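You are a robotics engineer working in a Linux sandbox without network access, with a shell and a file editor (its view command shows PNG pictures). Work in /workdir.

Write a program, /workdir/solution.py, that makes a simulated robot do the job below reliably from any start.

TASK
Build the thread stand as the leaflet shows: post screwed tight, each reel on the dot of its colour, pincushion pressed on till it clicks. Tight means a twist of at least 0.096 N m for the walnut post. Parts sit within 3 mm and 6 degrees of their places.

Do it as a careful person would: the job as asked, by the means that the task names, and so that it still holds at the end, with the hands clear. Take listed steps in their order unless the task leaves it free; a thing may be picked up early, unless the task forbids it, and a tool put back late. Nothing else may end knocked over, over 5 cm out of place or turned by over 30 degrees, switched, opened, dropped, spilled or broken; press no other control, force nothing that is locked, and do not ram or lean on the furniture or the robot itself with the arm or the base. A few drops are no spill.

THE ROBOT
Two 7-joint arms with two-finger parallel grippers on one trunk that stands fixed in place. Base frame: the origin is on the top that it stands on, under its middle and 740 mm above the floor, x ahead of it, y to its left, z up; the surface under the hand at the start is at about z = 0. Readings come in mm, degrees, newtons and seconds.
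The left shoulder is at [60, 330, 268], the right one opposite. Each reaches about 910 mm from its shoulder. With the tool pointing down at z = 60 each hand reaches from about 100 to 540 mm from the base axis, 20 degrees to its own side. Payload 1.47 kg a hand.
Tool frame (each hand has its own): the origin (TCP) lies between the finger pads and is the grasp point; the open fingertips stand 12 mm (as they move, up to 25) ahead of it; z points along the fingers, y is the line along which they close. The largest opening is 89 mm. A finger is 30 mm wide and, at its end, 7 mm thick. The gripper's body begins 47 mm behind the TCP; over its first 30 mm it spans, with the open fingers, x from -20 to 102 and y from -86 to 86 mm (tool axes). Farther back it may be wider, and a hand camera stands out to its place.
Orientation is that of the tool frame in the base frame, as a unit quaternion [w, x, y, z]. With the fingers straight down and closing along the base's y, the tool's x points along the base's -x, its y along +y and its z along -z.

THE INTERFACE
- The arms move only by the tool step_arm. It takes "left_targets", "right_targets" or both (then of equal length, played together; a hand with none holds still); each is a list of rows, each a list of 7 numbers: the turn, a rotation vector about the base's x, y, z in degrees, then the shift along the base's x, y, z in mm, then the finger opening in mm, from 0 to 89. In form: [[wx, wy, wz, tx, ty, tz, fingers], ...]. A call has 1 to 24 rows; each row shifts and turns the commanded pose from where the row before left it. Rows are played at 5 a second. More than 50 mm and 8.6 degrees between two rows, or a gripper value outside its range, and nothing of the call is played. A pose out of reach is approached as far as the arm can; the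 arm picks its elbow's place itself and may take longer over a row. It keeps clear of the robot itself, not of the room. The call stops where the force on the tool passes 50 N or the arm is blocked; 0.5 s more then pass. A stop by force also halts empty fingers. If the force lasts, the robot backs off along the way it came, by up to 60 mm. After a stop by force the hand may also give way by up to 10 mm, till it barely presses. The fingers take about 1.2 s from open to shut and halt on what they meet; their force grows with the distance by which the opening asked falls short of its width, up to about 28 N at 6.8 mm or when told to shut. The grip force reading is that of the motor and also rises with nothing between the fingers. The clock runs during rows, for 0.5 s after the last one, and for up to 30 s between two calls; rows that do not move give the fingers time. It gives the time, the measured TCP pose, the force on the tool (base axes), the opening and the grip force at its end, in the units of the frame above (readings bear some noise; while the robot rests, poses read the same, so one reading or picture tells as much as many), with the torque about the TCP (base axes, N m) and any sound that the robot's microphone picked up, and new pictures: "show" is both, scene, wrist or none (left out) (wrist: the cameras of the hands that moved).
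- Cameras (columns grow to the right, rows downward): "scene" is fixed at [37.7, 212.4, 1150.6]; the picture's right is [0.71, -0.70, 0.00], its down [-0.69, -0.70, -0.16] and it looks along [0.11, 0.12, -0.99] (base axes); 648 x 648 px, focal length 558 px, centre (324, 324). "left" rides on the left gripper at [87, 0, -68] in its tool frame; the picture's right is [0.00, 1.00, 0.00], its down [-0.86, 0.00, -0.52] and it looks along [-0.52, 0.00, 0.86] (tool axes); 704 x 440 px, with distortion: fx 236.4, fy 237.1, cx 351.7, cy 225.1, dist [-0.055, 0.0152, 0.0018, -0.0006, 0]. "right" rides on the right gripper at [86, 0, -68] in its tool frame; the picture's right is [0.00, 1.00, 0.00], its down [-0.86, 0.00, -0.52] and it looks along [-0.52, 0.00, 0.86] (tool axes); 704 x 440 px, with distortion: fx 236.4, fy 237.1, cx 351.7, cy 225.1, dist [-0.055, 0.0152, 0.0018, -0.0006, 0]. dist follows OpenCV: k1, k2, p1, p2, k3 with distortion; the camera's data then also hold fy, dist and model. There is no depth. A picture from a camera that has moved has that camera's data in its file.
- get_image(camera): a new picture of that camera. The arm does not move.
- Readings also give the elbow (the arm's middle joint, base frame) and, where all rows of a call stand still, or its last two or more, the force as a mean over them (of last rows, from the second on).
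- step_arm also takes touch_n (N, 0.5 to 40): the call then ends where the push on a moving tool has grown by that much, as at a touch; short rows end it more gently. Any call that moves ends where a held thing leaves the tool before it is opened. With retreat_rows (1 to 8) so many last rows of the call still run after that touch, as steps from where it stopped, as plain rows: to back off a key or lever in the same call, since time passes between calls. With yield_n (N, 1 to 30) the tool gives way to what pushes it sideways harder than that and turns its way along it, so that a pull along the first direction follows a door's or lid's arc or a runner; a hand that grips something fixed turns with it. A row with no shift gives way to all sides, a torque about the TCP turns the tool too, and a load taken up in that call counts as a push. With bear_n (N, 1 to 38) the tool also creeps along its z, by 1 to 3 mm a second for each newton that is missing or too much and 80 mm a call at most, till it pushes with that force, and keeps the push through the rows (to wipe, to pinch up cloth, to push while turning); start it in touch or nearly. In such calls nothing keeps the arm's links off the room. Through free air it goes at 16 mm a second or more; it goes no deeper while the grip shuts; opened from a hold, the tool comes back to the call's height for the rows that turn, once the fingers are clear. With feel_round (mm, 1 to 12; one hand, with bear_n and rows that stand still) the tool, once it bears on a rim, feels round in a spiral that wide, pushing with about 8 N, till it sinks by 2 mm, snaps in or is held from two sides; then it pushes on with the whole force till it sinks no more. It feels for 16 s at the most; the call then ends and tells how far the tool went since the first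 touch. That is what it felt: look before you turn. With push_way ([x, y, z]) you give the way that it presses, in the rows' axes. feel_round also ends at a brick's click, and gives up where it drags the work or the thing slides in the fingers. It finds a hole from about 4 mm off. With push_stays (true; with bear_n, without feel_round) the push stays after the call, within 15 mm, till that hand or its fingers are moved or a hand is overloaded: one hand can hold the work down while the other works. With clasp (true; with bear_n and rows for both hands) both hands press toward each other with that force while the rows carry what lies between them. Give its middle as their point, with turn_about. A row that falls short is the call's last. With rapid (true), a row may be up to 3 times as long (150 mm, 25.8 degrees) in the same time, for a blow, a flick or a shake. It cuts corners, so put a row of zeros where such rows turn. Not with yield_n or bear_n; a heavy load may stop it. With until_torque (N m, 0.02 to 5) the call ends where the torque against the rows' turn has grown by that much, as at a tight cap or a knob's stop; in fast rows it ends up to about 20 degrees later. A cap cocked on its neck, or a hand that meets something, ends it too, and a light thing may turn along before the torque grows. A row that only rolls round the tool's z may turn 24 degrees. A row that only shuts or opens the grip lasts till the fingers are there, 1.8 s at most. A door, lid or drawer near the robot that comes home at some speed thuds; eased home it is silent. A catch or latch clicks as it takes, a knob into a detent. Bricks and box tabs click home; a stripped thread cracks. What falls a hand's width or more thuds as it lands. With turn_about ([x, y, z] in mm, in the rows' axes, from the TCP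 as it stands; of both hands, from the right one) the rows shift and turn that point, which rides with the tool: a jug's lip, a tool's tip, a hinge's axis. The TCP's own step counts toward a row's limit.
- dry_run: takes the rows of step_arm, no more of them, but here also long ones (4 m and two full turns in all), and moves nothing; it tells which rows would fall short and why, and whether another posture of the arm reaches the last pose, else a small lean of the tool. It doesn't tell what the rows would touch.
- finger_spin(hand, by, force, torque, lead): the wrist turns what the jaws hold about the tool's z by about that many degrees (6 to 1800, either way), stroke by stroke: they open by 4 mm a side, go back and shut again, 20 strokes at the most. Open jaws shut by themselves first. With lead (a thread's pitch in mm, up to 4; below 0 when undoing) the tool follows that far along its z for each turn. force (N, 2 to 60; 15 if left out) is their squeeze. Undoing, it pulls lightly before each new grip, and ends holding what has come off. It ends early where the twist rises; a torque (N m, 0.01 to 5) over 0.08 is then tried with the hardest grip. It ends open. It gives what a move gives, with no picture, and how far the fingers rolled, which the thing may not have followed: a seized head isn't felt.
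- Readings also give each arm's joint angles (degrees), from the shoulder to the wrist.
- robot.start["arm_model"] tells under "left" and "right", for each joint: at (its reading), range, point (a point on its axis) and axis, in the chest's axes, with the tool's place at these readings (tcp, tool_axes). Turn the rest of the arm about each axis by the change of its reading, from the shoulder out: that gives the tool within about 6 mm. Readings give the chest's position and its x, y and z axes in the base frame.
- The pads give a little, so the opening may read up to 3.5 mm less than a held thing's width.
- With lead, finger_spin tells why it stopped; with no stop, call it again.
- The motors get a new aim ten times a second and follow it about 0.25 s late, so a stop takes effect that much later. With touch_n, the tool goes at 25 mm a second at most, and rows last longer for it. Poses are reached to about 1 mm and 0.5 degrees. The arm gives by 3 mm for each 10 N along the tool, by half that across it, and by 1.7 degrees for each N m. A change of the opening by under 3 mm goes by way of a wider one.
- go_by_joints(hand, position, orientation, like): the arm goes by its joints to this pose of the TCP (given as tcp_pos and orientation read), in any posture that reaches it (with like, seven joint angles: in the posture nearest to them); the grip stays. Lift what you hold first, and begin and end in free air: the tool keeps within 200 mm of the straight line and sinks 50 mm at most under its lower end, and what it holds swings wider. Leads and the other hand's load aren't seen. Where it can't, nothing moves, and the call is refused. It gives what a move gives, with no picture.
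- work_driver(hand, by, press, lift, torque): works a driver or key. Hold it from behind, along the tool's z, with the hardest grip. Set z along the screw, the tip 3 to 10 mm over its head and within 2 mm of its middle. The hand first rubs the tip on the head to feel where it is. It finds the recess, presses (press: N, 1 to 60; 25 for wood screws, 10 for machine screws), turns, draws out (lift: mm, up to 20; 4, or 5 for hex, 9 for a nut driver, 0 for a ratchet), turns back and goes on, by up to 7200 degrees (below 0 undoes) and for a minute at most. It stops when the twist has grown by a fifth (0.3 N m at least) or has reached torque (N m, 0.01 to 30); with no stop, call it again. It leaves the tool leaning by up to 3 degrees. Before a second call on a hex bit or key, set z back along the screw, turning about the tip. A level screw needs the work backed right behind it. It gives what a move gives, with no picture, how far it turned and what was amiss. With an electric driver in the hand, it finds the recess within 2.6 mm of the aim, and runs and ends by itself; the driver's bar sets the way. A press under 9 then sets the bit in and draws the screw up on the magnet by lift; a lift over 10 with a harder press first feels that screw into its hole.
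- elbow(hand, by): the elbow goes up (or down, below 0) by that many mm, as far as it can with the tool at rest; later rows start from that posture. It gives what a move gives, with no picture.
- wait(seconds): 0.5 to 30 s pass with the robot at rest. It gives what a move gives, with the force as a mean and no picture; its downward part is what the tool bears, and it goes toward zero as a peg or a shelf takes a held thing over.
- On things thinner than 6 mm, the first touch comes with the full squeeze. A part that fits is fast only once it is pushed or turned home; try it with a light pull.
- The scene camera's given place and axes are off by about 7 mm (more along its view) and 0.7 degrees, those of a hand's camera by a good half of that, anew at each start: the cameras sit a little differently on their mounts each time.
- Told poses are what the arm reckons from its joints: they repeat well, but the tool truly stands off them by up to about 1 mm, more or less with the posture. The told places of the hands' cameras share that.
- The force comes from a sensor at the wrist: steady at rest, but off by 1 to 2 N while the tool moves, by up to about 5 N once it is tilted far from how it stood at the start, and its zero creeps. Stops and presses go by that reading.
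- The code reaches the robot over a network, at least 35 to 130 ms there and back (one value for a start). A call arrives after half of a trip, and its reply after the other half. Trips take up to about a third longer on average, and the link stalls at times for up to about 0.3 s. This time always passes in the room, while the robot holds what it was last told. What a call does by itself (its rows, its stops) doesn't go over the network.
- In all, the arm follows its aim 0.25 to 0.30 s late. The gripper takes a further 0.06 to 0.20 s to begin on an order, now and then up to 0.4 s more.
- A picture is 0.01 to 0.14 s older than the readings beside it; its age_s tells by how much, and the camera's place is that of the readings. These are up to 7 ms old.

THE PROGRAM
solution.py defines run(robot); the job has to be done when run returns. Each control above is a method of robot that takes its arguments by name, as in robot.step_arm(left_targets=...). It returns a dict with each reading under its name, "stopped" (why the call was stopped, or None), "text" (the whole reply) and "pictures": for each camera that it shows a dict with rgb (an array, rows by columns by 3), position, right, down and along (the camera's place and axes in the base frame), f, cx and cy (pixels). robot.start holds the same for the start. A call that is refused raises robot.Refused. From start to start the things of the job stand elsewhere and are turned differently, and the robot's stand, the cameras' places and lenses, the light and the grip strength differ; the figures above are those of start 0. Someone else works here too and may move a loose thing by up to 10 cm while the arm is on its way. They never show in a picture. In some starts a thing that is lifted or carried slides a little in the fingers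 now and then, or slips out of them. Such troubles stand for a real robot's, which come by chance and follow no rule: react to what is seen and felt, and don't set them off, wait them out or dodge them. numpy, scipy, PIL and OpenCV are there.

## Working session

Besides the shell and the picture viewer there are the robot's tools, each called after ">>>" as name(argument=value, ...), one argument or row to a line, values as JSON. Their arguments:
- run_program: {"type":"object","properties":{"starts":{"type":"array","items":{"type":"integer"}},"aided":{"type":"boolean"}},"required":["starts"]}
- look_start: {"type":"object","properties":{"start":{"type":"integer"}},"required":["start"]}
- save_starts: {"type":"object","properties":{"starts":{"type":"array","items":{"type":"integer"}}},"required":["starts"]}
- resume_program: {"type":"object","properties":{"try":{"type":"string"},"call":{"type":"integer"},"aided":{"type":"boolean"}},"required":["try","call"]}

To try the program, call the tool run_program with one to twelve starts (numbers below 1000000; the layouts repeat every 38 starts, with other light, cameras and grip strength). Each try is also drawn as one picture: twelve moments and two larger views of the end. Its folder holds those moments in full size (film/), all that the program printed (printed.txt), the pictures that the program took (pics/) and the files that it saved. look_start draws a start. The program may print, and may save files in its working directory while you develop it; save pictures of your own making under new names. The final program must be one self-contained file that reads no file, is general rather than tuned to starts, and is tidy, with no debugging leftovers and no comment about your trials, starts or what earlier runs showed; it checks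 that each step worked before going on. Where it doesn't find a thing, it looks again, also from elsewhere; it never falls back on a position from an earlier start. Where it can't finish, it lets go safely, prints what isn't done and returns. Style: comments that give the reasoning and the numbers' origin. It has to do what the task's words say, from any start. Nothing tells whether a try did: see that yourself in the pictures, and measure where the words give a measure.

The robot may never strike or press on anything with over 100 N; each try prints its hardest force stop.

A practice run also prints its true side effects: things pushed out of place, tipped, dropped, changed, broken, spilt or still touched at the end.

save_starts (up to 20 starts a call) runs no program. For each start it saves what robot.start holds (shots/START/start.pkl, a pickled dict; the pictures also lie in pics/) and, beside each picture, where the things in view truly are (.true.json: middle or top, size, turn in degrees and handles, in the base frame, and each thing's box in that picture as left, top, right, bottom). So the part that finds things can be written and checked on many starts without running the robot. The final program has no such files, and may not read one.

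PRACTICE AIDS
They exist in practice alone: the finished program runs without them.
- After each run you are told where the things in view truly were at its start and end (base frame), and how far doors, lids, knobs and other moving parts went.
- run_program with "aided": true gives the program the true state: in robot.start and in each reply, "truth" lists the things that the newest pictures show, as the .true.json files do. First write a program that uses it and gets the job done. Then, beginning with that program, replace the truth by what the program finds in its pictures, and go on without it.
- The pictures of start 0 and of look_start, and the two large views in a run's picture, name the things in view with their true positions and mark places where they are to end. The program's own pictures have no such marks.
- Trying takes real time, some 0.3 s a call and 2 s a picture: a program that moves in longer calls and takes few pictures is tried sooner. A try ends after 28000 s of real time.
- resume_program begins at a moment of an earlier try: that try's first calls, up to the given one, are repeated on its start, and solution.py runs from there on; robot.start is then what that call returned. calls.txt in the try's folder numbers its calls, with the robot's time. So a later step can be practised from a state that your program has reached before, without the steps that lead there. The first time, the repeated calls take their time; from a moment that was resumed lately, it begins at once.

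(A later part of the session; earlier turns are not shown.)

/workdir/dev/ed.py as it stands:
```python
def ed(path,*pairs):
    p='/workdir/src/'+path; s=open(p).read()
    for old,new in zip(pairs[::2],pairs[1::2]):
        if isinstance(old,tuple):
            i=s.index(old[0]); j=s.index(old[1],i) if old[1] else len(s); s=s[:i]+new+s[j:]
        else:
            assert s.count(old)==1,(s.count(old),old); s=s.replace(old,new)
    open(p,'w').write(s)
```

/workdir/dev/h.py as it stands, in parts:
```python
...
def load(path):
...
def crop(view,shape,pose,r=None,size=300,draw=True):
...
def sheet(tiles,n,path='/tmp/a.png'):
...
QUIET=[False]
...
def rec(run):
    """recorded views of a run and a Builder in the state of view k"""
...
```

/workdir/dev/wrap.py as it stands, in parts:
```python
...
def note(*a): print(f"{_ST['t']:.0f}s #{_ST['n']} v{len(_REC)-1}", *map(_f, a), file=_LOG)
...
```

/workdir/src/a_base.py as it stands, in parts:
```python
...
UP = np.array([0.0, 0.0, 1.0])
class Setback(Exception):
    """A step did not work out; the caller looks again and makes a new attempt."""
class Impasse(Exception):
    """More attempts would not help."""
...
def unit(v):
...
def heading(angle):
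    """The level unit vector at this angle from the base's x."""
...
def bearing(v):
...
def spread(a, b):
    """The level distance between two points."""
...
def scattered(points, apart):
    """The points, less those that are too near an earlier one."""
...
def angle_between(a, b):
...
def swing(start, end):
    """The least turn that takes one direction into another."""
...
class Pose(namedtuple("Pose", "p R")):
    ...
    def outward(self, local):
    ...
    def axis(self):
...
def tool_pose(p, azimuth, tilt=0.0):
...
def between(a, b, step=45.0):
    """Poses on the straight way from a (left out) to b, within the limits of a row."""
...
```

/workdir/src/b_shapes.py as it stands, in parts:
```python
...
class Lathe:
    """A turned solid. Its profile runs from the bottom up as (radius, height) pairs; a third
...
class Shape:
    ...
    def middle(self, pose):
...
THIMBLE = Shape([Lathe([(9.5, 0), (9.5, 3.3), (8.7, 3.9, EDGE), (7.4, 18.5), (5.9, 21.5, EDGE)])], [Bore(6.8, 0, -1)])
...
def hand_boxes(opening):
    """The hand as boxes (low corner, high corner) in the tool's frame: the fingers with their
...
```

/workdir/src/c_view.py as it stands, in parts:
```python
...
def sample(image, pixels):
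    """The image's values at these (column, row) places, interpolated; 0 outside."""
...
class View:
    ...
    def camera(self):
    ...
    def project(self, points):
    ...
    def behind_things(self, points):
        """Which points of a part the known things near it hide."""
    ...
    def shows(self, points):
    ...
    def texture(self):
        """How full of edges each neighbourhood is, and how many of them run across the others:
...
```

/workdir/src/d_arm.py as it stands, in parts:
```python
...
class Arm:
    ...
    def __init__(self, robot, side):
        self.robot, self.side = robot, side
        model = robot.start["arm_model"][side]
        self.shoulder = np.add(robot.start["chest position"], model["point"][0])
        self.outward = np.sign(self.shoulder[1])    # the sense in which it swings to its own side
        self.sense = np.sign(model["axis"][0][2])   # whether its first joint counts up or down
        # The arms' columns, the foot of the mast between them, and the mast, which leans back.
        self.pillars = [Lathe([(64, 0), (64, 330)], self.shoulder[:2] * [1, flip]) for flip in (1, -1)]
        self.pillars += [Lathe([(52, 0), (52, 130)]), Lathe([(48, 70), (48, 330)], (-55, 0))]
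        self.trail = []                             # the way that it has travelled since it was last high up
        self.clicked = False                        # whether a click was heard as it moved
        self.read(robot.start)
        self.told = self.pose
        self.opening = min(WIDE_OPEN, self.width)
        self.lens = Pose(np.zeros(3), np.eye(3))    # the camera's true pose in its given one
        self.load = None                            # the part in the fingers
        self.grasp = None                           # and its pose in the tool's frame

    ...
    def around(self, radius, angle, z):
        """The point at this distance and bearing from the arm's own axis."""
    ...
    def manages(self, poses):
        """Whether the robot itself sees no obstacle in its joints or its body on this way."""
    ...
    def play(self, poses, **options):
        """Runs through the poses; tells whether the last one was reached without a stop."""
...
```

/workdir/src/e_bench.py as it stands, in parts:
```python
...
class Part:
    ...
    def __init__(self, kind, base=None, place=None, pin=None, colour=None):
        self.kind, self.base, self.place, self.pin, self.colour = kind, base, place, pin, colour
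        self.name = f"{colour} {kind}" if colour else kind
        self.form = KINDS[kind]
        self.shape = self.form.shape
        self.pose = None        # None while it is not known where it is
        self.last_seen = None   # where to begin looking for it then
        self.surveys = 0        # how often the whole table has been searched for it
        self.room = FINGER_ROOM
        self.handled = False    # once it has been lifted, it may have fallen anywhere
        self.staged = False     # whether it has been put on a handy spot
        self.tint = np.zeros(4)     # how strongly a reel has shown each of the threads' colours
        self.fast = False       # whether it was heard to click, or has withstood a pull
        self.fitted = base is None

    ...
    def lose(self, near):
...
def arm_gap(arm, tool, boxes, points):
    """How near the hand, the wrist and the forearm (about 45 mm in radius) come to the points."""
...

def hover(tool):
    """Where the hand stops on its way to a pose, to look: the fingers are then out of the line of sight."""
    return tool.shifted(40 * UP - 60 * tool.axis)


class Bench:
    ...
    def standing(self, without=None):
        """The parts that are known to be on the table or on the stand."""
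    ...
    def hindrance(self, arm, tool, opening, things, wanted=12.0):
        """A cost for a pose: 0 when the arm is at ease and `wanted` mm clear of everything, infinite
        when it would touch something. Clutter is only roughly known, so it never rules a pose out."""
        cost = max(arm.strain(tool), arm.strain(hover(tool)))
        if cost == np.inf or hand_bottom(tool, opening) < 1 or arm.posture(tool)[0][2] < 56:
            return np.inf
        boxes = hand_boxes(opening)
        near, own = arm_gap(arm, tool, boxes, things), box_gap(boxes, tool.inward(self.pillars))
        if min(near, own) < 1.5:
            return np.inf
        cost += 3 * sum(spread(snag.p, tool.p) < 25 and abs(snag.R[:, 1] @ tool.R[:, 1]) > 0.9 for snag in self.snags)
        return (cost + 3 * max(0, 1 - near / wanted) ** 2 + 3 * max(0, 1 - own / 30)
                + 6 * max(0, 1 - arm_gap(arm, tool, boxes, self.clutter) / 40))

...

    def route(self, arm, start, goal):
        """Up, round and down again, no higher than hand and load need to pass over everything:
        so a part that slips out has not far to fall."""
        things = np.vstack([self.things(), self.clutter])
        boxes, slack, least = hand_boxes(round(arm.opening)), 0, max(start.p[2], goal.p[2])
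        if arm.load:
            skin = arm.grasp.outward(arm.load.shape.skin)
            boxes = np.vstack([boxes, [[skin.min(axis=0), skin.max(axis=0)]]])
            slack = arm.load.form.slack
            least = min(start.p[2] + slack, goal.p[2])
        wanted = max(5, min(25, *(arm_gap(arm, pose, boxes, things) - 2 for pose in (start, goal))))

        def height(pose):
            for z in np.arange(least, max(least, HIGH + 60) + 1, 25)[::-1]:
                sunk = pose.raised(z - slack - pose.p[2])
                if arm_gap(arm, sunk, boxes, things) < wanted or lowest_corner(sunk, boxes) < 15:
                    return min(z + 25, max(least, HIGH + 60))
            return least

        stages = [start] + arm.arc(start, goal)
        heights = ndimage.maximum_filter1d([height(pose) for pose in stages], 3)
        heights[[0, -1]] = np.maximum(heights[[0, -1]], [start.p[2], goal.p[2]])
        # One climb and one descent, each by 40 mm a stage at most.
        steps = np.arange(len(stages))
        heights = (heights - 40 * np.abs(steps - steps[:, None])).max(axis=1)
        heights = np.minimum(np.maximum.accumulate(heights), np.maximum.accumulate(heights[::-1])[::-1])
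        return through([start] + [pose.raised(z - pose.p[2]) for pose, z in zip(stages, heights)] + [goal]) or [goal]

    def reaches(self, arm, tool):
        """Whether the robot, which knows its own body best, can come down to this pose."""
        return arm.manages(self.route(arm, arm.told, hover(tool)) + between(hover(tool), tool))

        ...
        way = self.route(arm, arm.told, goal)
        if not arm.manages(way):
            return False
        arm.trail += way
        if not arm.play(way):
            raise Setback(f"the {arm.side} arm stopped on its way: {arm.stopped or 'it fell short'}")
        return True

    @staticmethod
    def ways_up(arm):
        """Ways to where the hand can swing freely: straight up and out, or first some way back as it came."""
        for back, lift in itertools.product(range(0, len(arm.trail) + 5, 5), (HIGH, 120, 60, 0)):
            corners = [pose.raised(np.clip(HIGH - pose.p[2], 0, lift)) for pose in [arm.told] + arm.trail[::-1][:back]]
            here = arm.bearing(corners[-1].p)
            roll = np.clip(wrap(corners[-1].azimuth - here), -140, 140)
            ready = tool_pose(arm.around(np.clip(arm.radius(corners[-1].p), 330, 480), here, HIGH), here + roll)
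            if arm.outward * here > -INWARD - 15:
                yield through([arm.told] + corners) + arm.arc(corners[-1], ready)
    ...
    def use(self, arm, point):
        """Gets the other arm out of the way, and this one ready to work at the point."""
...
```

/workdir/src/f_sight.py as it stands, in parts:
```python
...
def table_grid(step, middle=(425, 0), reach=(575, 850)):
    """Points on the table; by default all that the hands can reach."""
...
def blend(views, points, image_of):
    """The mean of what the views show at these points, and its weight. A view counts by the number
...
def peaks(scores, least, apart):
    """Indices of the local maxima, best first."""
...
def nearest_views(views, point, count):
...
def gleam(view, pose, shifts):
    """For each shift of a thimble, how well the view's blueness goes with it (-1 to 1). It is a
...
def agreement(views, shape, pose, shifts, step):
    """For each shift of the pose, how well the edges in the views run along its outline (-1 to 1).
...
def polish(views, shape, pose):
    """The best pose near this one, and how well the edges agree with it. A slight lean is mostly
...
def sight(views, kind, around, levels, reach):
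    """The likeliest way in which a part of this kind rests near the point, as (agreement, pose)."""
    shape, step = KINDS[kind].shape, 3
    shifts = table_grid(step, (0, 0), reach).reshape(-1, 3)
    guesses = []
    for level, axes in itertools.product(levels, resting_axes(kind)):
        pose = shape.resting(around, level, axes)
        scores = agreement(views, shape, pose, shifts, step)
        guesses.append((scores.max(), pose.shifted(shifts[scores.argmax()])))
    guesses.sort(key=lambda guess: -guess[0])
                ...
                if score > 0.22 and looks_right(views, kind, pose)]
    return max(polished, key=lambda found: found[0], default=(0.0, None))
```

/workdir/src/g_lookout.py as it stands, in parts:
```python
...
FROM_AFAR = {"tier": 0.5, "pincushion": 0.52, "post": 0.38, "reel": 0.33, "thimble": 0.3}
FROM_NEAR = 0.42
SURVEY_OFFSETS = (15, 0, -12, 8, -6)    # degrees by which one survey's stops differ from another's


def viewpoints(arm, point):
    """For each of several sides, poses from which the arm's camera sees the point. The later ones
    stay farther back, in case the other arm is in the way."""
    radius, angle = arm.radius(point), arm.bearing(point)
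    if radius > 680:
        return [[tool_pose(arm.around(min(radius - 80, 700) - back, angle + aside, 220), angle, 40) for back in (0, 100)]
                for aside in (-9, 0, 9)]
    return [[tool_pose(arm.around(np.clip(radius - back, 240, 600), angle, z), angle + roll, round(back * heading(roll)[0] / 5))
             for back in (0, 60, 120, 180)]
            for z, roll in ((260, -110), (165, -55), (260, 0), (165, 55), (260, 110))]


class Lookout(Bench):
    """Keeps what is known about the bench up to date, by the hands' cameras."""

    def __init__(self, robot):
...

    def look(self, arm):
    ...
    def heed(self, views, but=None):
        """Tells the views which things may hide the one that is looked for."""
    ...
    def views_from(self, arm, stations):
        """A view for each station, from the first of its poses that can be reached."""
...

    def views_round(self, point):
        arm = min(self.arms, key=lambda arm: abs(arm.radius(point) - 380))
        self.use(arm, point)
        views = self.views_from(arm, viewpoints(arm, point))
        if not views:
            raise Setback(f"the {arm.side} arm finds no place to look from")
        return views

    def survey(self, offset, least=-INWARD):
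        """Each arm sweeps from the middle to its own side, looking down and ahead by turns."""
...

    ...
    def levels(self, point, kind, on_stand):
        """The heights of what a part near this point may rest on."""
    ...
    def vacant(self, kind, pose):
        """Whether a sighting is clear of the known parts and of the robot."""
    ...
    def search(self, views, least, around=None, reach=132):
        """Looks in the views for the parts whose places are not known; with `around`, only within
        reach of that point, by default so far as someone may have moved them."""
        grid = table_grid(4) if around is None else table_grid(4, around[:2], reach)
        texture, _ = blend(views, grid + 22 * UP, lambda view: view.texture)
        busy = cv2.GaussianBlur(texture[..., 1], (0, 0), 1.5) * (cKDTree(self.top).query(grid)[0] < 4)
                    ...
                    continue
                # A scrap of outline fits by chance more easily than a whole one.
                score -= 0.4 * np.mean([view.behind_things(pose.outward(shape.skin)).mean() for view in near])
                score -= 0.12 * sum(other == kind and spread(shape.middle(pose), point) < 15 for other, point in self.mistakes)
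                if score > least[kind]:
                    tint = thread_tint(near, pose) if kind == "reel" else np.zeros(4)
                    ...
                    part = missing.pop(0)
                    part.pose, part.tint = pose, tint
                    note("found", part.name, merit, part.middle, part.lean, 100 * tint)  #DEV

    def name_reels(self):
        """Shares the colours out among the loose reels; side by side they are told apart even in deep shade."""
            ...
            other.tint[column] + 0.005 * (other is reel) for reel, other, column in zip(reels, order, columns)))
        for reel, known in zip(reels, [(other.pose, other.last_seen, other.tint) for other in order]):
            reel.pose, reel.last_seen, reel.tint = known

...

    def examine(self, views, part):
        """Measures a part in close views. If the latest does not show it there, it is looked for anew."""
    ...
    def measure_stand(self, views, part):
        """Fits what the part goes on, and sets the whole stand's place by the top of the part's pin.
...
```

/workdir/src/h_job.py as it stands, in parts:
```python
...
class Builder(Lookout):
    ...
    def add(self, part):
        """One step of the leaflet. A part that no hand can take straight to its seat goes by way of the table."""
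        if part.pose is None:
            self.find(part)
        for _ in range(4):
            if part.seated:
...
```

```bash
cd /workdir/dev; cat > thim6.py <<'EOF'
from h import *
import re
tiles=[]
for f in sorted(glob.glob('/workdir/runs/01[023]*/log.txt')):
    run=f.split('/')[-2]
    if not os.path.exists(f.replace('log.txt','rec.pkl')): continue
    L=[l for l in open(f) if 'sits thimble' in l]
    if not L: continue
    B,at,D=rec(run)
    for l in L:
        k=int(re.search(r' v(\d+)',l)[1]); v=at(k)
        part=[p for p in B.parts if p.kind=='thimble' and not p.fitted][0]
        QUIET[0]=True
        B.measure_stand([v],part); B.heed([v],part)
        sc,p=polish([v],THIMBLE,part.seat); g=gleam(v,p,np.zeros((1,3)))[0]
        print(run,k,l.split('thimble')[1].split()[0],'now %.2f gleam %.2f'%(sc,g),THIMBLE.middle(p)-THIMBLE.middle(part.seat), 'tilt %.0f'%v.tool.tilt)
        tiles.append(crop(v,THIMBLE,p,size=150,draw=False,r=45))
sheet(tiles,8)
EOF
python thim6.py
```

```text
010_start14 62 0.57 now 0.60 gleam 0.64 [-0.33  0.89  0.1 ] tilt 0
010_start14 67 0.61 now 0.58 gleam 0.56 [ 0.94 -0.56  0.18] tilt -10
010_start16 66 0.63 now 0.65 gleam 0.66 [-0.18 -0.11  0.45] tilt -1
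010_start16 74 0.63 now 0.62 gleam 0.62 [-0.42  0.39  0.26] tilt -0
010_start36 68 0.51 now 0.56 gleam 0.61 [-0.12  0.22  0.58] tilt 0
010_start36 73 0.52 now 0.51 gleam 0.50 [ 0.2  -0.83  0.9 ] tilt -10
012_start2 62 0.66 now 0.60 gleam 0.54 [ 0.02  0.16 -0.3 ] tilt -10
012_start2 70 0.63 now 0.64 gleam 0.64 [ 0.35 -0.42  0.12] tilt 0
012_start22 56 0.63 now 0.62 gleam 0.61 [0.16 0.29 0.18] tilt 0
012_start22 61 0.65 now 0.64 gleam 0.63 [ 1.15 -0.06  0.44] tilt 0
012_start28 62 0.67 now 0.64 gleam 0.62 [-0.31 -0.97  0.33] tilt 0
012_start35 62 0.66 now 0.69 gleam 0.71 [-0.33 -0.49  0.69] tilt 1
012_start5 127 0.52 now 0.58 gleam 0.65 [-1.32  1.07 -0.04] tilt 11
012_start5 132 0.56 now 0.62 gleam 0.68 [-2.32  0.62 -0.09] tilt 13
012_start6 62 0.47 now 0.53 gleam 0.60 [-1.   -0.1   0.44] tilt 10
012_start6 70 0.55 now 0.55 gleam 0.55 [ 0.13 -0.92  0.24] tilt 0
013_start14 62 0.60 now 0.63 gleam 0.66 [-0.54 -0.17  0.75] tilt 0
013_start14 67 0.62 now 0.59 gleam 0.57 [-0.58  1.2  -0.19] tilt -10
013_start16 62 0.65 now 0.63 gleam 0.61 [-0.74  0.16  0.  ] tilt -0
013_start28 62 0.59 now 0.62 gleam 0.64 [ 0.26 -0.08  0.15] tilt -10
013_start28 67 0.64 now 0.65 gleam 0.66 [0.   0.12 0.28] tilt 0
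013_start35 62 0.62 now 0.66 gleam 0.70 [ 0.36 -0.37  0.53] tilt 0
013_start35 70 0.64 now 0.64 gleam 0.64 [ 1.24 -0.41  0.39] tilt -10
013_start4 59 0.64 now 0.65 gleam 0.66 [-0.16 -0.06  0.42] tilt 0
013_start4 64 0.56 now 0.60 gleam 0.64 [ 0.15 -0.4  -0.15] tilt -10
```

```bash
cd /workdir/dev; cat > /tmp/e.py <<'EOF'
from ed import ed
ed('f_sight.py',
'''    return max(polished, key=lambda found: found[0], default=(0.0, None))''',
'''    # There are many ways of lying, so one of them fits by chance more easily.
    return max(polished, key=lambda found: found[0] + 0.05 * found[1].axis[2].clip(0), default=(0.0, None))''')

ed('e_bench.py',
'''        self.surveys = 0 ''', '''        self.doubted = False    # whether it has only been glimpsed there
        self.surveys = 0 ''',
'''        cost += 3 * sum(spread(snag.p, tool.p) < 25 and abs(snag.R[:, 1] @ tool.R[:, 1]) > 0.9 for snag in self.snags)
''',
'''        cost += 3 * sum(min(spread(snag.p, tool.p), spread(snag.p, hover(tool).p)) < 25
                        and abs(snag.R[:, 1] @ tool.R[:, 1]) > 0.9 for snag in self.snags)
''',
('    def route(self', '        def height(pose):'),
'''    def routes(self, arm, start, goal):
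        """An empty hand stays high and a loaded one low, so that a part that slips out has not far to
        fall; but either may need the other way to get past the idle arm."""
        slack = arm.load.form.slack if arm.load else 0
        low, high = min(start.p[2] + slack, goal.p[2]), max(start.p[2], goal.p[2])
        for least in [high] if high - low < 30 else [low, high] if arm.load else [high, low]:
            yield self.route(arm, start, goal, least, slack)

    def route(self, arm, start, goal, least, slack):
        """Up, round and down again, at the least height at which hand and load pass over everything."""
        things, boxes = np.vstack([self.things(), self.clutter]), bulk(arm)
        wanted = max(5, min(25, *(arm_gap(arm, pose, boxes, things) - 2 for pose in (start, goal))))

''',
('        return arm.manages(self.route(arm, arm.told, hover', '    @staticmethod\n    def ways_up'),
'''        return any(arm.manages(way + between(hover(tool), tool)) for way in self.routes(arm, arm.told, hover(tool)))

    def travel(self, arm, goal):
        """Goes to the pose if the robot finds a way free, and tells whether it did. Where there may
        be clutter it goes slowly, and no farther than to a touch."""
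        way = next(filter(arm.manages, self.routes(arm, arm.told, goal)), None)
        if way is None:
            return False
        for wary, poses in itertools.groupby(way, lambda pose: arm_gap(arm, pose, bulk(arm), self.clutter) < 10):
            poses = list(poses)
            arm.trail += poses
            note("wary", len(poses)) if wary else None  #DEV
            if not arm.play(poses, **({"touch_n": 10} if wary else {})):
                self.snags.append(goal)
                raise Setback(f"the {arm.side} arm stopped on its way: {arm.stopped or 'it fell short'}")
        return True

''',
'''def hover(tool):''',
'''def bulk(arm):
    """The hand and its load, as boxes in the tool's frame."""
    boxes = hand_boxes(round(arm.opening))
    if not arm.load:
        return boxes
    skin = arm.grasp.outward(arm.load.shape.skin)
    return np.vstack([boxes, [[skin.min(axis=0), skin.max(axis=0)]]])


def hover(tool):''')

ed('g_lookout.py',
'''FROM_NEAR = 0.42
''','''FROM_NEAR = 0.42
BEYOND_DOUBT = 0.55
''',
('def viewpoints', 'class Lookout'),
'''def viewpoints(arm, point):
    """For each of several sides, poses from which the arm's camera sees the point. The later ones
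    stay farther back or higher, in case the other arm or the clutter is in the way."""
    radius, angle = arm.radius(point), arm.bearing(point)
    if radius > 680:
        return [[tool_pose(arm.around(min(radius - 80, 700) - back, angle + aside, z), angle, 40)
                 for z in (220, HIGH) for back in (0, 100)] for aside in (-9, 0, 9)]
    return [[tool_pose(arm.around(np.clip(radius - back, 240, 600), angle, z), angle + roll, round(back * heading(roll)[0] / 5))
             for z in (low, HIGH) for back in (0, 60, 120, 180)]
            for low, roll in ((260, -110), (165, -55), (260, 0), (165, 55), (260, 110))]


''',
('    def views_round', '    def survey'),
'''    def views_round(self, point):
        for arm in sorted(self.arms, key=lambda arm: abs(arm.radius(point) - 380)):
            self.use(arm, point)
            views = self.views_from(arm, viewpoints(arm, point))
            if views:
                return views
        raise Setback("neither arm finds a place to look from")

''',
'''                score -= 0.12 * sum(other == kind and spread(shape.middle(pose), point) < 15 for other, point in self.mistakes)
''',
'''                mistaken = sum(other == kind and spread(shape.middle(pose), point) < 15 for other, point in self.mistakes)
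                score -= mistaken * (0.03 if encircled(pose) else 0.12)
''',
'''        grid = table_grid(4) if around is None else table_grid(4, around[:2], reach)
''',
'''        def encircled(pose):
            return around is not None and len(views) > 1 and spread(pose.p, around) < 70

        grid = table_grid(4) if around is None else table_grid(4, around[:2], reach)
''',
'''                    part.pose, part.tint = pose, tint
''',
'''                    part.pose, part.tint = pose, tint
                    part.doubted = (merit < BEYOND_DOUBT or part.lean > 30) and not encircled(pose)
''',
'''note("found", part.name, merit,''', '''note("found", part.name, "?" * int(part.doubted), merit,''',
('        for reel, known in zip(reels', '    def examine'),
'''        for reel, known in zip(reels, [(other.pose, other.last_seen, other.doubted, other.tint) for other in order]):
            reel.pose, reel.last_seen, reel.doubted, reel.tint = known

    def look_round(self, part):
        """Looks for a part from all sides, on its pin and round where it last was or seemed to be."""
        around, part.last_seen = part.last_seen, None
        views, seat = self.views_round(around), part.seat.p
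        if spread(around, seat) < 130:
            self.measure_stand(views, part)
            self.heed(views)
            score, pose = sight(views, part.kind, part.seat.p, [seat[2], seat[2] + part.pin], 3)
            note("on pin", part.name, score, pose and pose.p - part.seat.p)  #DEV
            if score > FROM_NEAR and part.handled:
                part.pose, part.doubted = pose, False
                return
        self.search(views, dict.fromkeys(FROM_AFAR, FROM_NEAR), around, 220)
        self.name_reels()
        if not any(other.kind == part.kind and spread(other.middle, around) < 30 for other in self.standing()):
            self.mistakes.append((part.kind, around))

    def find(self, part):
        """Looks till the part is seen beyond doubt; if need be all over the table, from new places and
        with less caution each time."""
        for _ in range(2 * len(SURVEY_OFFSETS)):
            if part.pose and not part.doubted:
                return
            if part.pose:
                part.lose(part.middle)
            if part.last_seen is not None:
                self.look_round(part)
            elif part.surveys < len(SURVEY_OFFSETS):
                self.search(self.survey(SURVEY_OFFSETS[part.surveys]),
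                            {kind: least - 0.025 * part.surveys for kind, least in FROM_AFAR.items()})
                self.name_reels()
                part.surveys += 1
            else:
                raise Impasse(f"the {part.name} is not to be seen")
        raise Setback(f"the {part.name} has only been glimpsed")

''')
ed('h_job.py',
'''        if part.pose is None:
            self.find(part)
''','''        self.find(part)
''')
EOF
PYTHONPATH=. python /tmp/e.py; cat find.py; cat sum.py; grep -n "route(" ../src/*.py *.py; grep -h found ../runs/013*/log.txt | awk '{print $5,$6,$7}' | sort | head -70 | tr '\n' ';'
```

```text
from h import *
import time
QUIET[0]=True
def ok(q): return any(n in q['name'] for n in('reel','thimble','post','cushion','round')) and 'board' not in q['name']
for run in sys.argv[1:]:
    B,at,D=rec(run); n=next(k for k,v in enumerate(D['views']) if v['parts'][0][0])
    V=[at(k,False) for k in range(n)]
    B.foot.pose=Pose(*D['views'][n]['parts'][0][0]); t=time.time()
    B.search(V,FROM_AFAR); B.name_reels()
    C=np.array([q['centre'] for v in D['views'][:n] for q in v['truth'] or [] if ok(q)]).reshape(-1,3)
    if not len(C): continue
    print(run,round(time.time()-t),[p.pose and round(np.linalg.norm(C-p.middle,axis=1).min()) for p in B.parts[1:]],
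       'true',sorted({m for m,p,l in B.dbg if np.linalg.norm(C-p,axis=1).min()<12})[::-1][:3],'false',[(float(m),p,l) for m,p,l in B.dbg if np.linalg.norm(C-p,axis=1).min()>=12][:2],flush=True)
import sys,glob,re
for d in sorted(glob.glob(f'/workdir/runs/{sys.argv[1]}_start*'),key=lambda d:int(d.split('start')[1])):
    try: L=open(d+'/log.txt').read().split('\n')
    except FileNotFoundError: print(d,'no log'); continue
    s=int(d.split('start')[1]); print('==',s,f'(L{s%38})',[l for l in L if ' END ' in l][0][:110] if any(' END ' in l for l in L) else 'no end')
    for l in L:
        if re.search(r' (SETBACK|IMPASSE|WIDTH|Traceback|straighten|stand anew|pull|touch)',l) or ('SOUND' in l and 'snap' not in l): print('   ',re.sub(r' #\d+','',l).replace('SETBACK ','! ')[:int(sys.argv[2]) if len(sys.argv)>2 else 130])
../src/e_bench.py:306:            yield self.route(arm, start, goal, least, slack)
../src/e_bench.py:308:    def route(self, arm, start, goal, least, slack):
blue reel 0.92;blue reel 0.96;blue reel 1.00;blue reel 1.00;blue reel 1.00;blue reel 1.06;green reel 0.97;green reel 0.99;green reel 1.00;green reel 1.01;green reel 1.01;green reel 1.08;pincushion 0.64 [320.0;pincushion 0.81 [276.6;pincushion 0.84 [788.3;pincushion 0.84 [88.6;pincushion 0.88 [43.5;pincushion 0.89 [653.6;post 0.61 [878.5;post 0.65 [200.4;post 0.66 [151.7;post 0.67 [877.1;post 0.68 [200.3;post 0.68 [201.4;red reel 0.87;red reel 0.89;red reel 0.93;red reel 0.93;red reel 0.97;red reel 1.04;thimble 0.32 [283.8;thimble 0.34 [740.5;thimble 0.40 [150.3;thimble 0.44 [556.8;thimble 0.45 [66.5;thimble 0.46 [283.8;thimble 0.48 [478.9;thimble 0.48 [94.5;thimble 0.53 [138.9;thimble 0.55 [106.9;thimble 0.56 [157.5;thimble 0.57 [12.8;thimble 0.58 [575.2;thimble 0.59 [11.2;thimble 0.59 [132.2;thimble 0.61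 [161.7;thimble 0.63 [17.6;thimble 0.67 [148.9;tier 0.77 [820.9;tier 0.78 [181.8;tier 0.83 [671.6;tier 0.85 [231.3;tier 0.89 [230.1;tier 0.90 [230.5;yellow reel 0.72;yellow reel 0.85;yellow reel 0.86;yellow reel 0.87;yellow reel 0.90;yellow reel 0.92;
```

```bash
cd /workdir/dev; (python find.py 013_start14 013_start16 013_start25 013_start28 013_start35 013_start4 > /tmp/f1.txt 2>&1 &) ; python find.py 012_start2 012_start22 012_start5 012_start6 010_start16 010_start36 010_start0; sleep 5; cat /tmp/f1.txt
```

```text
012_start2 100 [13, 1, 0, 1, 2, 2, 2, 2, 3] true [np.float64(0.66), np.float64(0.62), np.float64(0.6)] false [(0.42, array([-148.,  -18.,    8.]), 98), (0.4, array([813., 199.,   8.]), 98)]
012_start22 63 [4, 4, 2, 2, 2, 1, 1, 1, 1] true [np.float64(0.73), np.float64(0.68)] false [(0.52, array([-47., 440.,   8.]), 98), (0.51, array([-48., 441.,   8.]), 98)]
012_start5 86 [1, 1, 2, 1, 1, 1, 2, 2, 1] true [np.float64(0.74), np.float64(0.69)] false [(0.4, array([ -30., -331.,    8.]), 98), (0.36, array([ -30., -331.,    8.]), 98)]
012_start6 90 [3, 1, 2, 2, 2, 2, 1, 269, 2] true [np.float64(0.67), np.float64(0.45)] false [(0.47, array([ 547., -343.,   11.]), 0), (0.45, array([-40., 333.,   8.]), 98)]
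010_start16 78 [3, 2, 1, 2, 1, 3, 2, 284, 3] true [np.float64(0.62), np.float64(0.5), np.float64(0.35)] false [(0.52, array([ -29., -331.,    8.]), 98), (0.44, array([-39., 328.,   8.]), 98)]
010_start36 100 [2, 2, 2, 3, 2, 2, 2, 2, 3] true [np.float64(0.59), np.float64(0.52)] false [(0.4, array([863., 155.,   8.]), 98), (0.4, array([857., 144.,   8.]), 98)]
Still running in the background as job /tmp/bash_jobs.1000/2943fc450d86 (pid 22794).
```

```bash
cd /workdir/dev; sleep 30; cat /tmp/f1.txt; cat /tmp/bash_jobs.1000/2943fc450d86/stdout | tail -n +7 | cut -c1-260; cat > thim7.py <<'EOF'
from h import *
QUIET[0]=True
tiles=[]
for run,pts in (('012_start22',[(-47,440)]),('012_start5',[(-30,-331)]),('012_start6',[(547,-343),(-40,333),'t']),('010_start16',[(-29,-331),'t'])):
    B,at,D=rec(run); n=next(k for k,v in enumerate(D['views']) if v['parts'][0][0])
    V=[at(k,False) for k in range(n)]
    T={tuple(np.round(q['centre'][:2])) for v in D['views'][:n] for q in v['truth'] or [] if 'thimble' in q['name']}
    for p in [x for p in pts for x in (T if p=='t' else [p])]:
        c=np.array([*p,0.]); near=nearest_views(V,c+20*UP,3)
        sc,pose=sight(near,'thimble',c,B.levels(c,'thimble',False),12)
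        g=[gleam(v,pose,np.zeros((1,3)))[0] for v in near]; a=[agreement([v],THIMBLE,pose,np.zeros((1,3)),1)[0] for v in near]
        print(run,p,'%.2f'%sc,'gleam',np.array(g),'edges',2*np.array(a)-g,np.array([np.linalg.norm(v.camera.p-c) for v in near]).round(),round(angle_between(pose.axis,UP)))
        tiles+=([crop(v,THIMBLE,pose,size=160,draw=False,r=32) for v in near]+[np.zeros((160,160,3),np.uint8)]*2)[:3]
sheet(tiles,6)
EOF
python thim7.py
```

```text
013_start14 131 [1, 2, 2, 1, 1, 1, 1, 1, 1] true [np.float64(0.62), np.float64(0.61), np.float64(0.59)] false [(0.46, array([  35., -851.,    8.]), 98), (0.41, array([ -29., -332.,    8.]), 98)]
013_start16 94 [3, 2, 1, 2, 1, 3, 2, 283, 3] true [np.float64(0.63), np.float64(0.49), np.float64(0.31)] false [(0.55, array([ -29., -331.,    8.]), 98), (0.39, array([ 483., -168.,   11.]), 0)]
Traceback (most recent call last):
  File "/workdir/dev/find.py", line 6, in <module>
    B,at,D=rec(run); n=next(k for k,v in enumerate(D['views']) if v['parts'][0][0])
                       ~~~~^^^^^^^^^^^^^^^^^^^^^^^^^^^^^^^^^^^^^^^^^^^^^^^^^^^^^^^^
StopIteration
010_start0 97 [2, 5, 2, 2, 2, 1, 2, 2, 1] true [np.float64(0.65), np.float64(0.61), np.float64(0.58)] false [(0.36, array([ 596., -292.,   11.]), 0), (0.33, array([ -31., -335.,    8.]), 98)]
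013_start14 131 [1, 2, 2, 1, 1, 1, 1, 1, 1] true [np.float64(0.62), np.float64(0.61), np.float64(0.59)] false [(0.46, array([  35., -851.,    8.]), 98), (0.41, array([ -29., -332.,    8.]), 98)]
013_start16 94 [3, 2, 1, 2, 1, 3, 2, 283, 3] true [np.float64(0.63), np.float64(0.49), np.float64(0.31)] false [(0.55, array([ -29., -331.,    8.]), 98), (0.39, array([ 483., -168.,   11.]), 0)]
Traceback (most recent call last):
  File "/workdir/dev/find.py", line 6, in <module>
    B,at,D=rec(run); n=next(k for k,v in enumerate(D['views']) if v['parts'][0][0])
                       ~~~~^^^^^^^^^^^^^^^^^^^^^^^^^^^^^^^^^^^^^^^^^^^^^^^^^^^^^^^^
StopIterationTraceback (most recent call last):
  File "/workdir/dev/thim7.py", line 11, in <module>
    g=[gleam(v,pose,np.zeros((1,3)))[0] for v in near]; a=[agreement([v],THIMBLE,pose,np.zeros((1,3)),1)[0] for v in near]
       ~~~~~^^^^^^^^^^^^^^^^^^^^^^^^
  File "src", line 1200, in gleam
  File "src", line 223, in middle
AttributeError: 'NoneType' object has no attribute 'outward'
```

View /tmp/a.png

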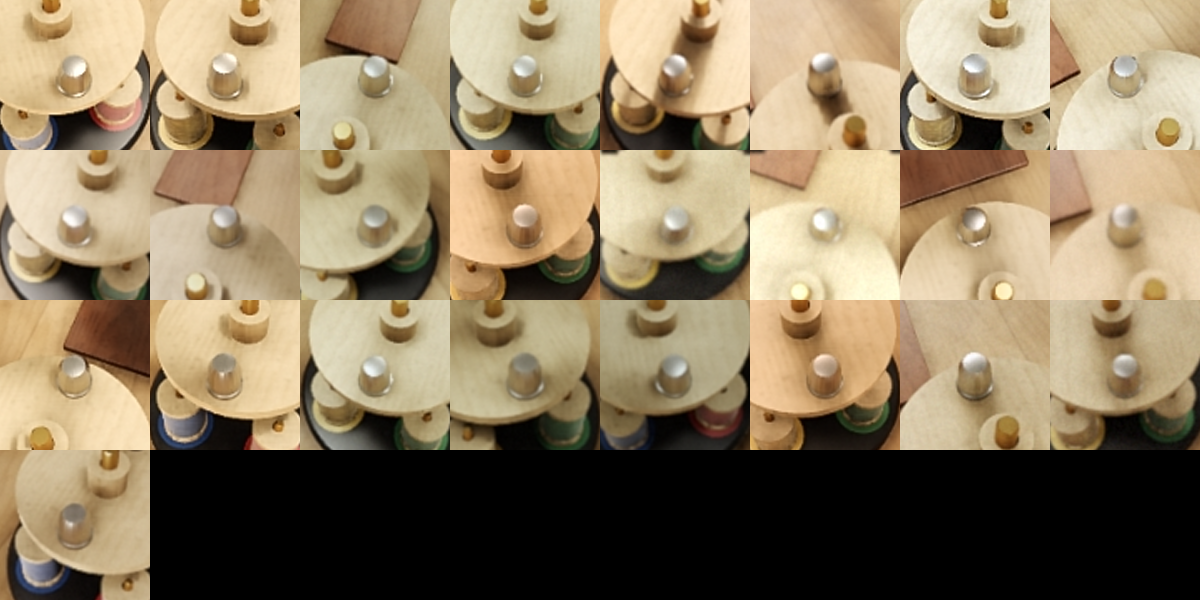

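```bash
cd /workdir/dev; sed -i "s/B.levels(c,'thimble',False),12)/B.levels(c,'thimble',False),12)\n        if pose is None: print(run,p,'none'); continue/" thim7.py; python thim7.py
```

```text
012_start22 (-47, 440) none
012_start5 (-30, -331) 0.38 gleam [0.57 0.51 0.78] edges [0.18 0.01 0.18] [445. 643. 669.] 98
012_start6 (547, -343) 0.41 gleam [0.44 0.6  0.58] edges [0.26 0.37 0.19] [428. 460. 537.] 0
012_start6 (-40, 333) 0.45 gleam [0.56 0.73 0.56] edges [0.05 0.35 0.42] [423. 513. 515.] 98
012_start6 (np.float64(107.0), np.float64(507.0)) 0.46 gleam [0.42 0.6  0.63] edges [0.5  0.27 0.36] [469. 508. 509.] 0
012_start6 (np.float64(230.0), np.float64(349.0)) 0.61 gleam [0.73 0.5  0.46] edges [0.71 0.7  0.59] [291. 300. 318.] 0
010_start16 (-29, -331) 0.32 gleam [0.39 0.33 0.64] edges [0.35 0.13 0.07] [642. 681. 757.] 98
010_start16 (np.float64(11.0), np.float64(700.0)) 0.56 gleam [0.65 0.66 0.47] edges [0.6  0.48 0.47] [422. 495. 560.] 0
010_start16 (np.float64(145.0), np.float64(603.0)) 0.50 gleam [0.77 0.83 0.45] edges [0.35 0.38 0.24] [481. 492. 525.] 98
```

View /tmp/a.png

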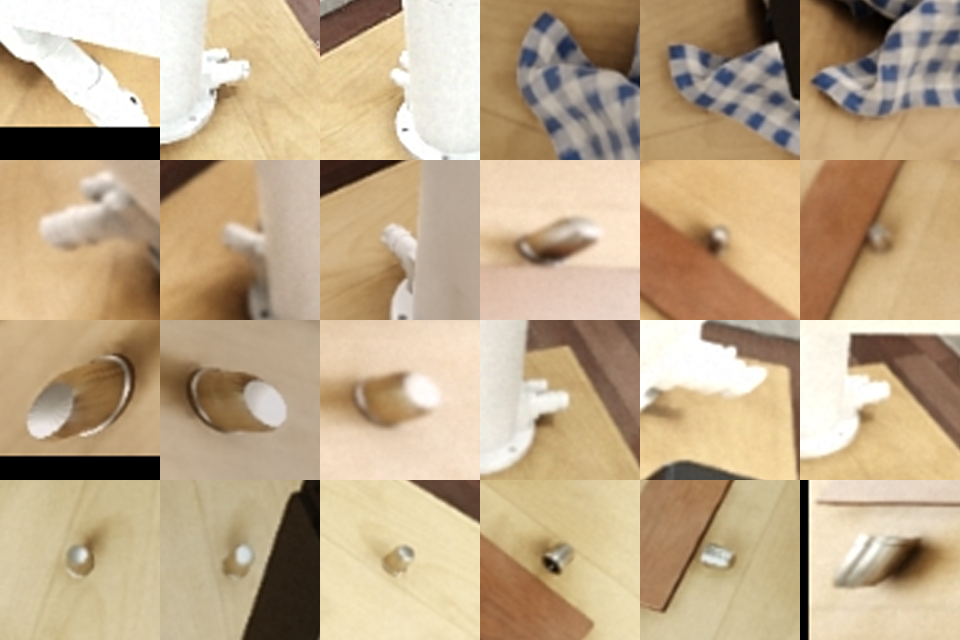

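```bash
cd /workdir/dev; cat > thim8.py <<'EOF'
from h import *
QUIET[0]=True
OUT=[]
for run in sys.argv[2:]:
    B,at,D=rec(run); n=next((k for k,v in enumerate(D['views']) if v['parts'][0][0]),None)
    if n is None: continue
    V=[at(k,False) for k in range(n)]; at(n)
    T=np.array(list({tuple(q['centre']) for v in D['views'][:n] for q in v['truth'] or [] if 'thimble' in q['name']}))
    for p in B.parts:
        if p.kind=='thimble': p.pose=None
    B.heed(V); grid=table_grid(4); texture,_=blend(V,grid+22*UP,lambda v:v.texture)
    busy=cv2.GaussianBlur(texture[...,1],(0,0),1.5)*(cKDTree(B.top).query(grid)[0]<4)
    for seed in scattered([grid[c] for c in peaks(busy,.22,4)+peaks(busy,.3,0)],24):
        if any(spread(seed,p.middle)<p.shape.radius for p in B.standing()): continue
        near=nearest_views(V,seed+20*UP,3); sc,pose=sight(near,'thimble',seed,B.levels(seed,'thimble',False),27)
        if pose is None or not B.vacant('thimble',pose): continue
        m=THIMBLE.middle(pose); g=np.array([gleam(v,pose,np.zeros((1,3)))[0] for v in near]); a=np.array([agreement([v],THIMBLE,pose,np.zeros((1,3)),1)[0] for v in near])
        rings=[]
        for v in near:
            R=np.array([[m+r*heading(x)@swing(UP,unit(v.camera.p-m)).T for x in range(0,360,10)] for r in (18,22,26,30,36)])
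            t=sample(v.tones,v.project(R)); t[~v.shows(R)]=np.nan; rings.append(t)
        OUT.append(dict(run=run,m=m,true=np.linalg.norm(T-m,axis=1).min(),sc=sc,g=g,e=2*a-g,rings=np.array(rings),lean=angle_between(pose.axis,UP),hid=np.mean([v.behind_things(pose.outward(THIMBLE.skin)).mean() for v in near]),
                        tiles=[crop(v,THIMBLE,pose,size=100,draw=False,r=32) for v in near]))
pickle.dump(OUT,open(sys.argv[1],'wb'))
EOF
(timeout 560 python thim8.py /tmp/c1.pkl 013_start14 013_start16 013_start28 013_start35 013_start4 010_start14 010_start22 010_start6 > /tmp/f1.txt 2>&1 &) ; timeout 560 python thim8.py /tmp/c2.pkl 012_start2 012_start22 012_start5 012_start6 010_start16 010_start36 010_start0 012_start28 012_start35; cat /tmp/f1.txt; ls -la /tmp/c?.pkl
```

```text
-rw-r--r-- 1 agent agent 16638741 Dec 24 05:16 /tmp/c1.pkl
-rw-r--r-- 1 agent agent 17284851 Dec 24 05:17 /tmp/c2.pkl
```

```bash
cd /workdir/dev; cat > thim9.py <<'EOF'
from h import *
import warnings; warnings.simplefilter('ignore')
C=pickle.load(open('/tmp/c1.pkl','rb'))+pickle.load(open('/tmp/c2.pkl','rb'))
U=[]
for c in sorted(C,key=lambda c:-c['sc']):
    if not any(u['run']==c['run'] and spread(u['m'],c['m'])<20 for u in U): U.append(c)
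T=[c for c in U if c['true']<12]; F=[c for c in U if c['true']>=20]
print(len(T),len(F))
def show(name,f):
    t=np.sort([f(c) for c in T]); x=np.sort([f(c) for c in F])[::-1]; print(name.ljust(22),'true',t[:6],'false',x[:10])
def frac(c,k,th): 
    b=c['rings'][:,k,:,2]; return np.nanmean(np.where(np.isnan(b),np.nan,b>th))
base=lambda c:c['sc']-.4*c['hid']
show('base',base)
show('min',lambda c:np.minimum(c['g'],c['e']).mean()-.4*c['hid'])
show('e',lambda c:c['e'].mean()-.4*c['hid'])
for k in (0,1,2,3,4):
  for th in (.1,.2):
    show(f'ring{k} {th}',lambda c:base(c)-frac(c,k,th))
G=lambda c:base(c)-frac(c,2,.15)
sheet([t for c in sorted(T,key=G)[:6]+sorted(F,key=G)[::-1][:18] for t in (c['tiles']*3)[:3]],12)
print([(c['run'][4:],c['m'][:2].round().tolist(),round(G(c),2)) for c in sorted(F,key=G)[::-1][:18]])
EOF
python thim9.py
```

```text
34 234
base                   true [0.38 0.39 0.49 0.5  0.51 0.53] false [0.55 0.55 0.53 0.52 0.52 0.46 0.46 0.46 0.46 0.46]
min                    true [0.26 0.27 0.33 0.34 0.39 0.41] false [0.49 0.47 0.36 0.35 0.35 0.34 0.33 0.32 0.31 0.31]
e                      true [0.33 0.34 0.39 0.39 0.39 0.41] false [0.49 0.47 0.37 0.36 0.35 0.35 0.34 0.33 0.33 0.32]
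ring0 0.1              true [-0.14 -0.14 -0.01 -0.    0.28  0.29] false [0.55 0.55 0.52 0.44 0.42 0.42 0.4  0.38 0.36 0.36]
ring0 0.2              true [0.08 0.09 0.3  0.35 0.41 0.45] false [0.55 0.55 0.52 0.46 0.45 0.45 0.44 0.42 0.41 0.4 ]
ring1 0.1              true [-0.16 -0.15 -0.05 -0.04  0.28  0.3 ] false [0.55 0.52 0.5  0.45 0.44 0.4  0.39 0.39 0.38 0.36]
ring1 0.2              true [0.04 0.06 0.28 0.31 0.4  0.44] false [0.55 0.55 0.52 0.46 0.45 0.45 0.44 0.44 0.42 0.41]
ring2 0.1              true [-0.19 -0.18 -0.09 -0.07  0.25  0.28] false [0.5  0.5  0.47 0.44 0.41 0.41 0.4  0.39 0.38 0.36]
ring2 0.2              true [0.02 0.04 0.25 0.25 0.41 0.43] false [0.55 0.52 0.5  0.46 0.45 0.45 0.44 0.44 0.41 0.41]
ring3 0.1              true [-0.21 -0.2  -0.1  -0.1   0.25  0.28] false [0.5  0.47 0.44 0.43 0.43 0.43 0.42 0.34 0.33 0.33]
ring3 0.2              true [0.03 0.03 0.22 0.23 0.38 0.4 ] false [0.5  0.5  0.47 0.46 0.45 0.44 0.43 0.43 0.38 0.37]
ring4 0.1              true [-0.18 -0.18 -0.07 -0.06  0.25  0.27] false [0.5  0.47 0.45 0.44 0.43 0.43 0.43 0.39 0.39 0.38]
ring4 0.2              true [0.06 0.06 0.22 0.23 0.32 0.32] false [0.5  0.5  0.47 0.46 0.45 0.45 0.45 0.43 0.41 0.39]
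[('start28', [-30.0, -331.0], np.float64(0.5)), ('start16', [-29.0, -331.0], np.float64(0.5)), ('start16', [-29.0, -331.0], np.float64(0.47)), ('start14', [35.0, -851.0], np.float64(0.46)), ('start14', [35.0, -852.0], np.float64(0.45)), ('start22', [33.0, -417.0], np.float64(0.45)), ('start22', [32.0, -415.0], np.float64(0.44)), ('start16', [-39.0, 328.0], np.float64(0.44)), ('start6', [-40.0, 333.0], np.float64(0.41)), ('start6', [-39.0, 332.0], np.float64(0.41)), ('start0', [284.0, -167.0], np.float64(0.36)), ('start28', [-51.0, -90.0], np.float64(0.34)), ('start2', [902.0, -40.0], np.float64(0.33)), ('start28', [-52.0, -90.0], np.float64(0.32)), ('start35', [865.0, -75.0], np.float64(0.32)), ('start16', [758.0, 617.0], np.float64(0.31)), ('start16', [757.0, 617.0], np.float64(0.31)), ('start22', [-160.0, 4.0], np.float64(0.3))]
```

View /tmp/a.png

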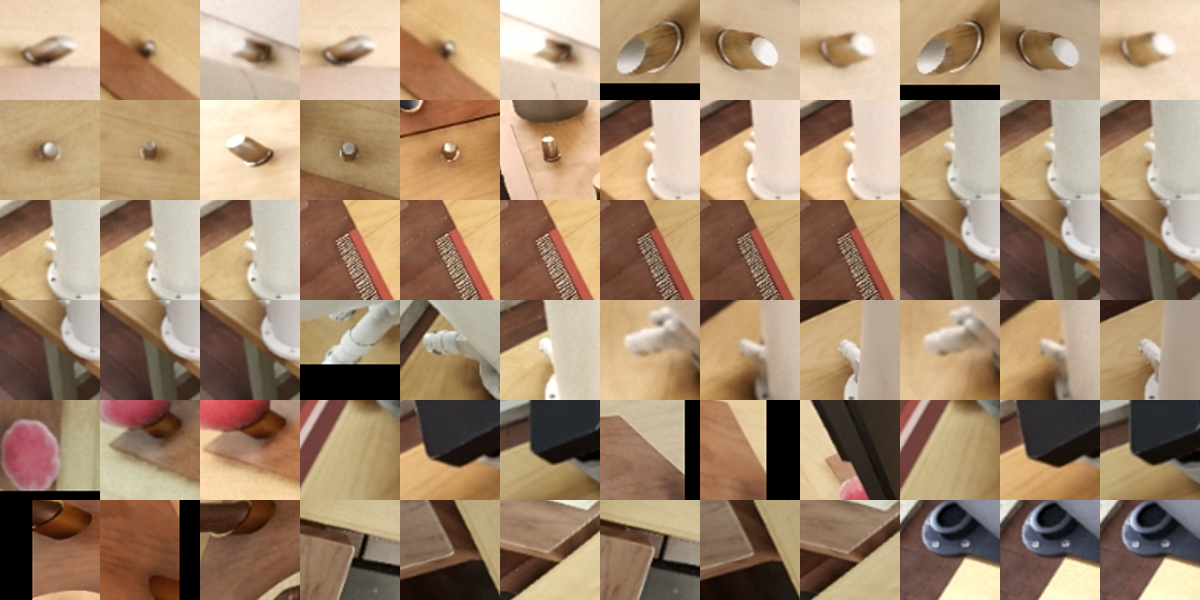

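```bash
cd /workdir/dev; cat > /tmp/e.py <<'EOF'
from ed import ed
ed('d_arm.py',
('        # The arms\' columns, the foot', '        self.trail = []'),
'''        # The arms' columns with the plugs behind them, the foot of the mast, and the mast, which leans back.
        self.pillars = [Lathe([(radius, 0), (radius, height)], self.shoulder[:2] * [1, flip] - [behind, 0])
                        for flip in (1, -1) for radius, height, behind in ((64, 330, 0), (22, 60, 85))]
        self.pillars += [Lathe([(52, 0), (52, 130)]), Lathe([(48, 70), (48, 330)], (-55, 0))]
''')
ed('g_lookout.py',
'''                # A scrap of outline fits by chance more easily than a whole one.
''','''                # A scrap of outline fits by chance more easily than a whole one, and one view than three.
                score -= 0.05 * (min(len(views), 3) - len(near))
''')
EOF
PYTHONPATH=. python /tmp/e.py; cd ..; ./build.sh; cd dev; timeout 500 python fake.py 25 2>&1 | tail -15
```

```text
2051 solution.py
mount green reel r637 roll41 t-10
plan blue reel right True 16.00 1.29 r533 roll132 t-18
mount blue reel r249 roll18 t-18
plan red reel left True 16.00 0.64 r516 roll-102 t-10
mount red reel r549 roll-115 t-10
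plan yellow reel left True 16.00 1.35 r415 roll63 t0
mount yellow reel r616 roll77 t0
plan tier right True 16.00 1.62 r159 roll-8 t-28
mount tier r201 roll-71 t-28
plan thimble right True 16.00 1.67 r459 roll-79 t0
mount thimble r182 roll53 t0
plan thimble right True 16.00 1.93 r580 roll-127 t-10
mount thimble r223 roll32 t-10
plan pincushion right True 16.00 0.29 r396 roll93 t0
mount pincushion r198 roll-28 t0
```

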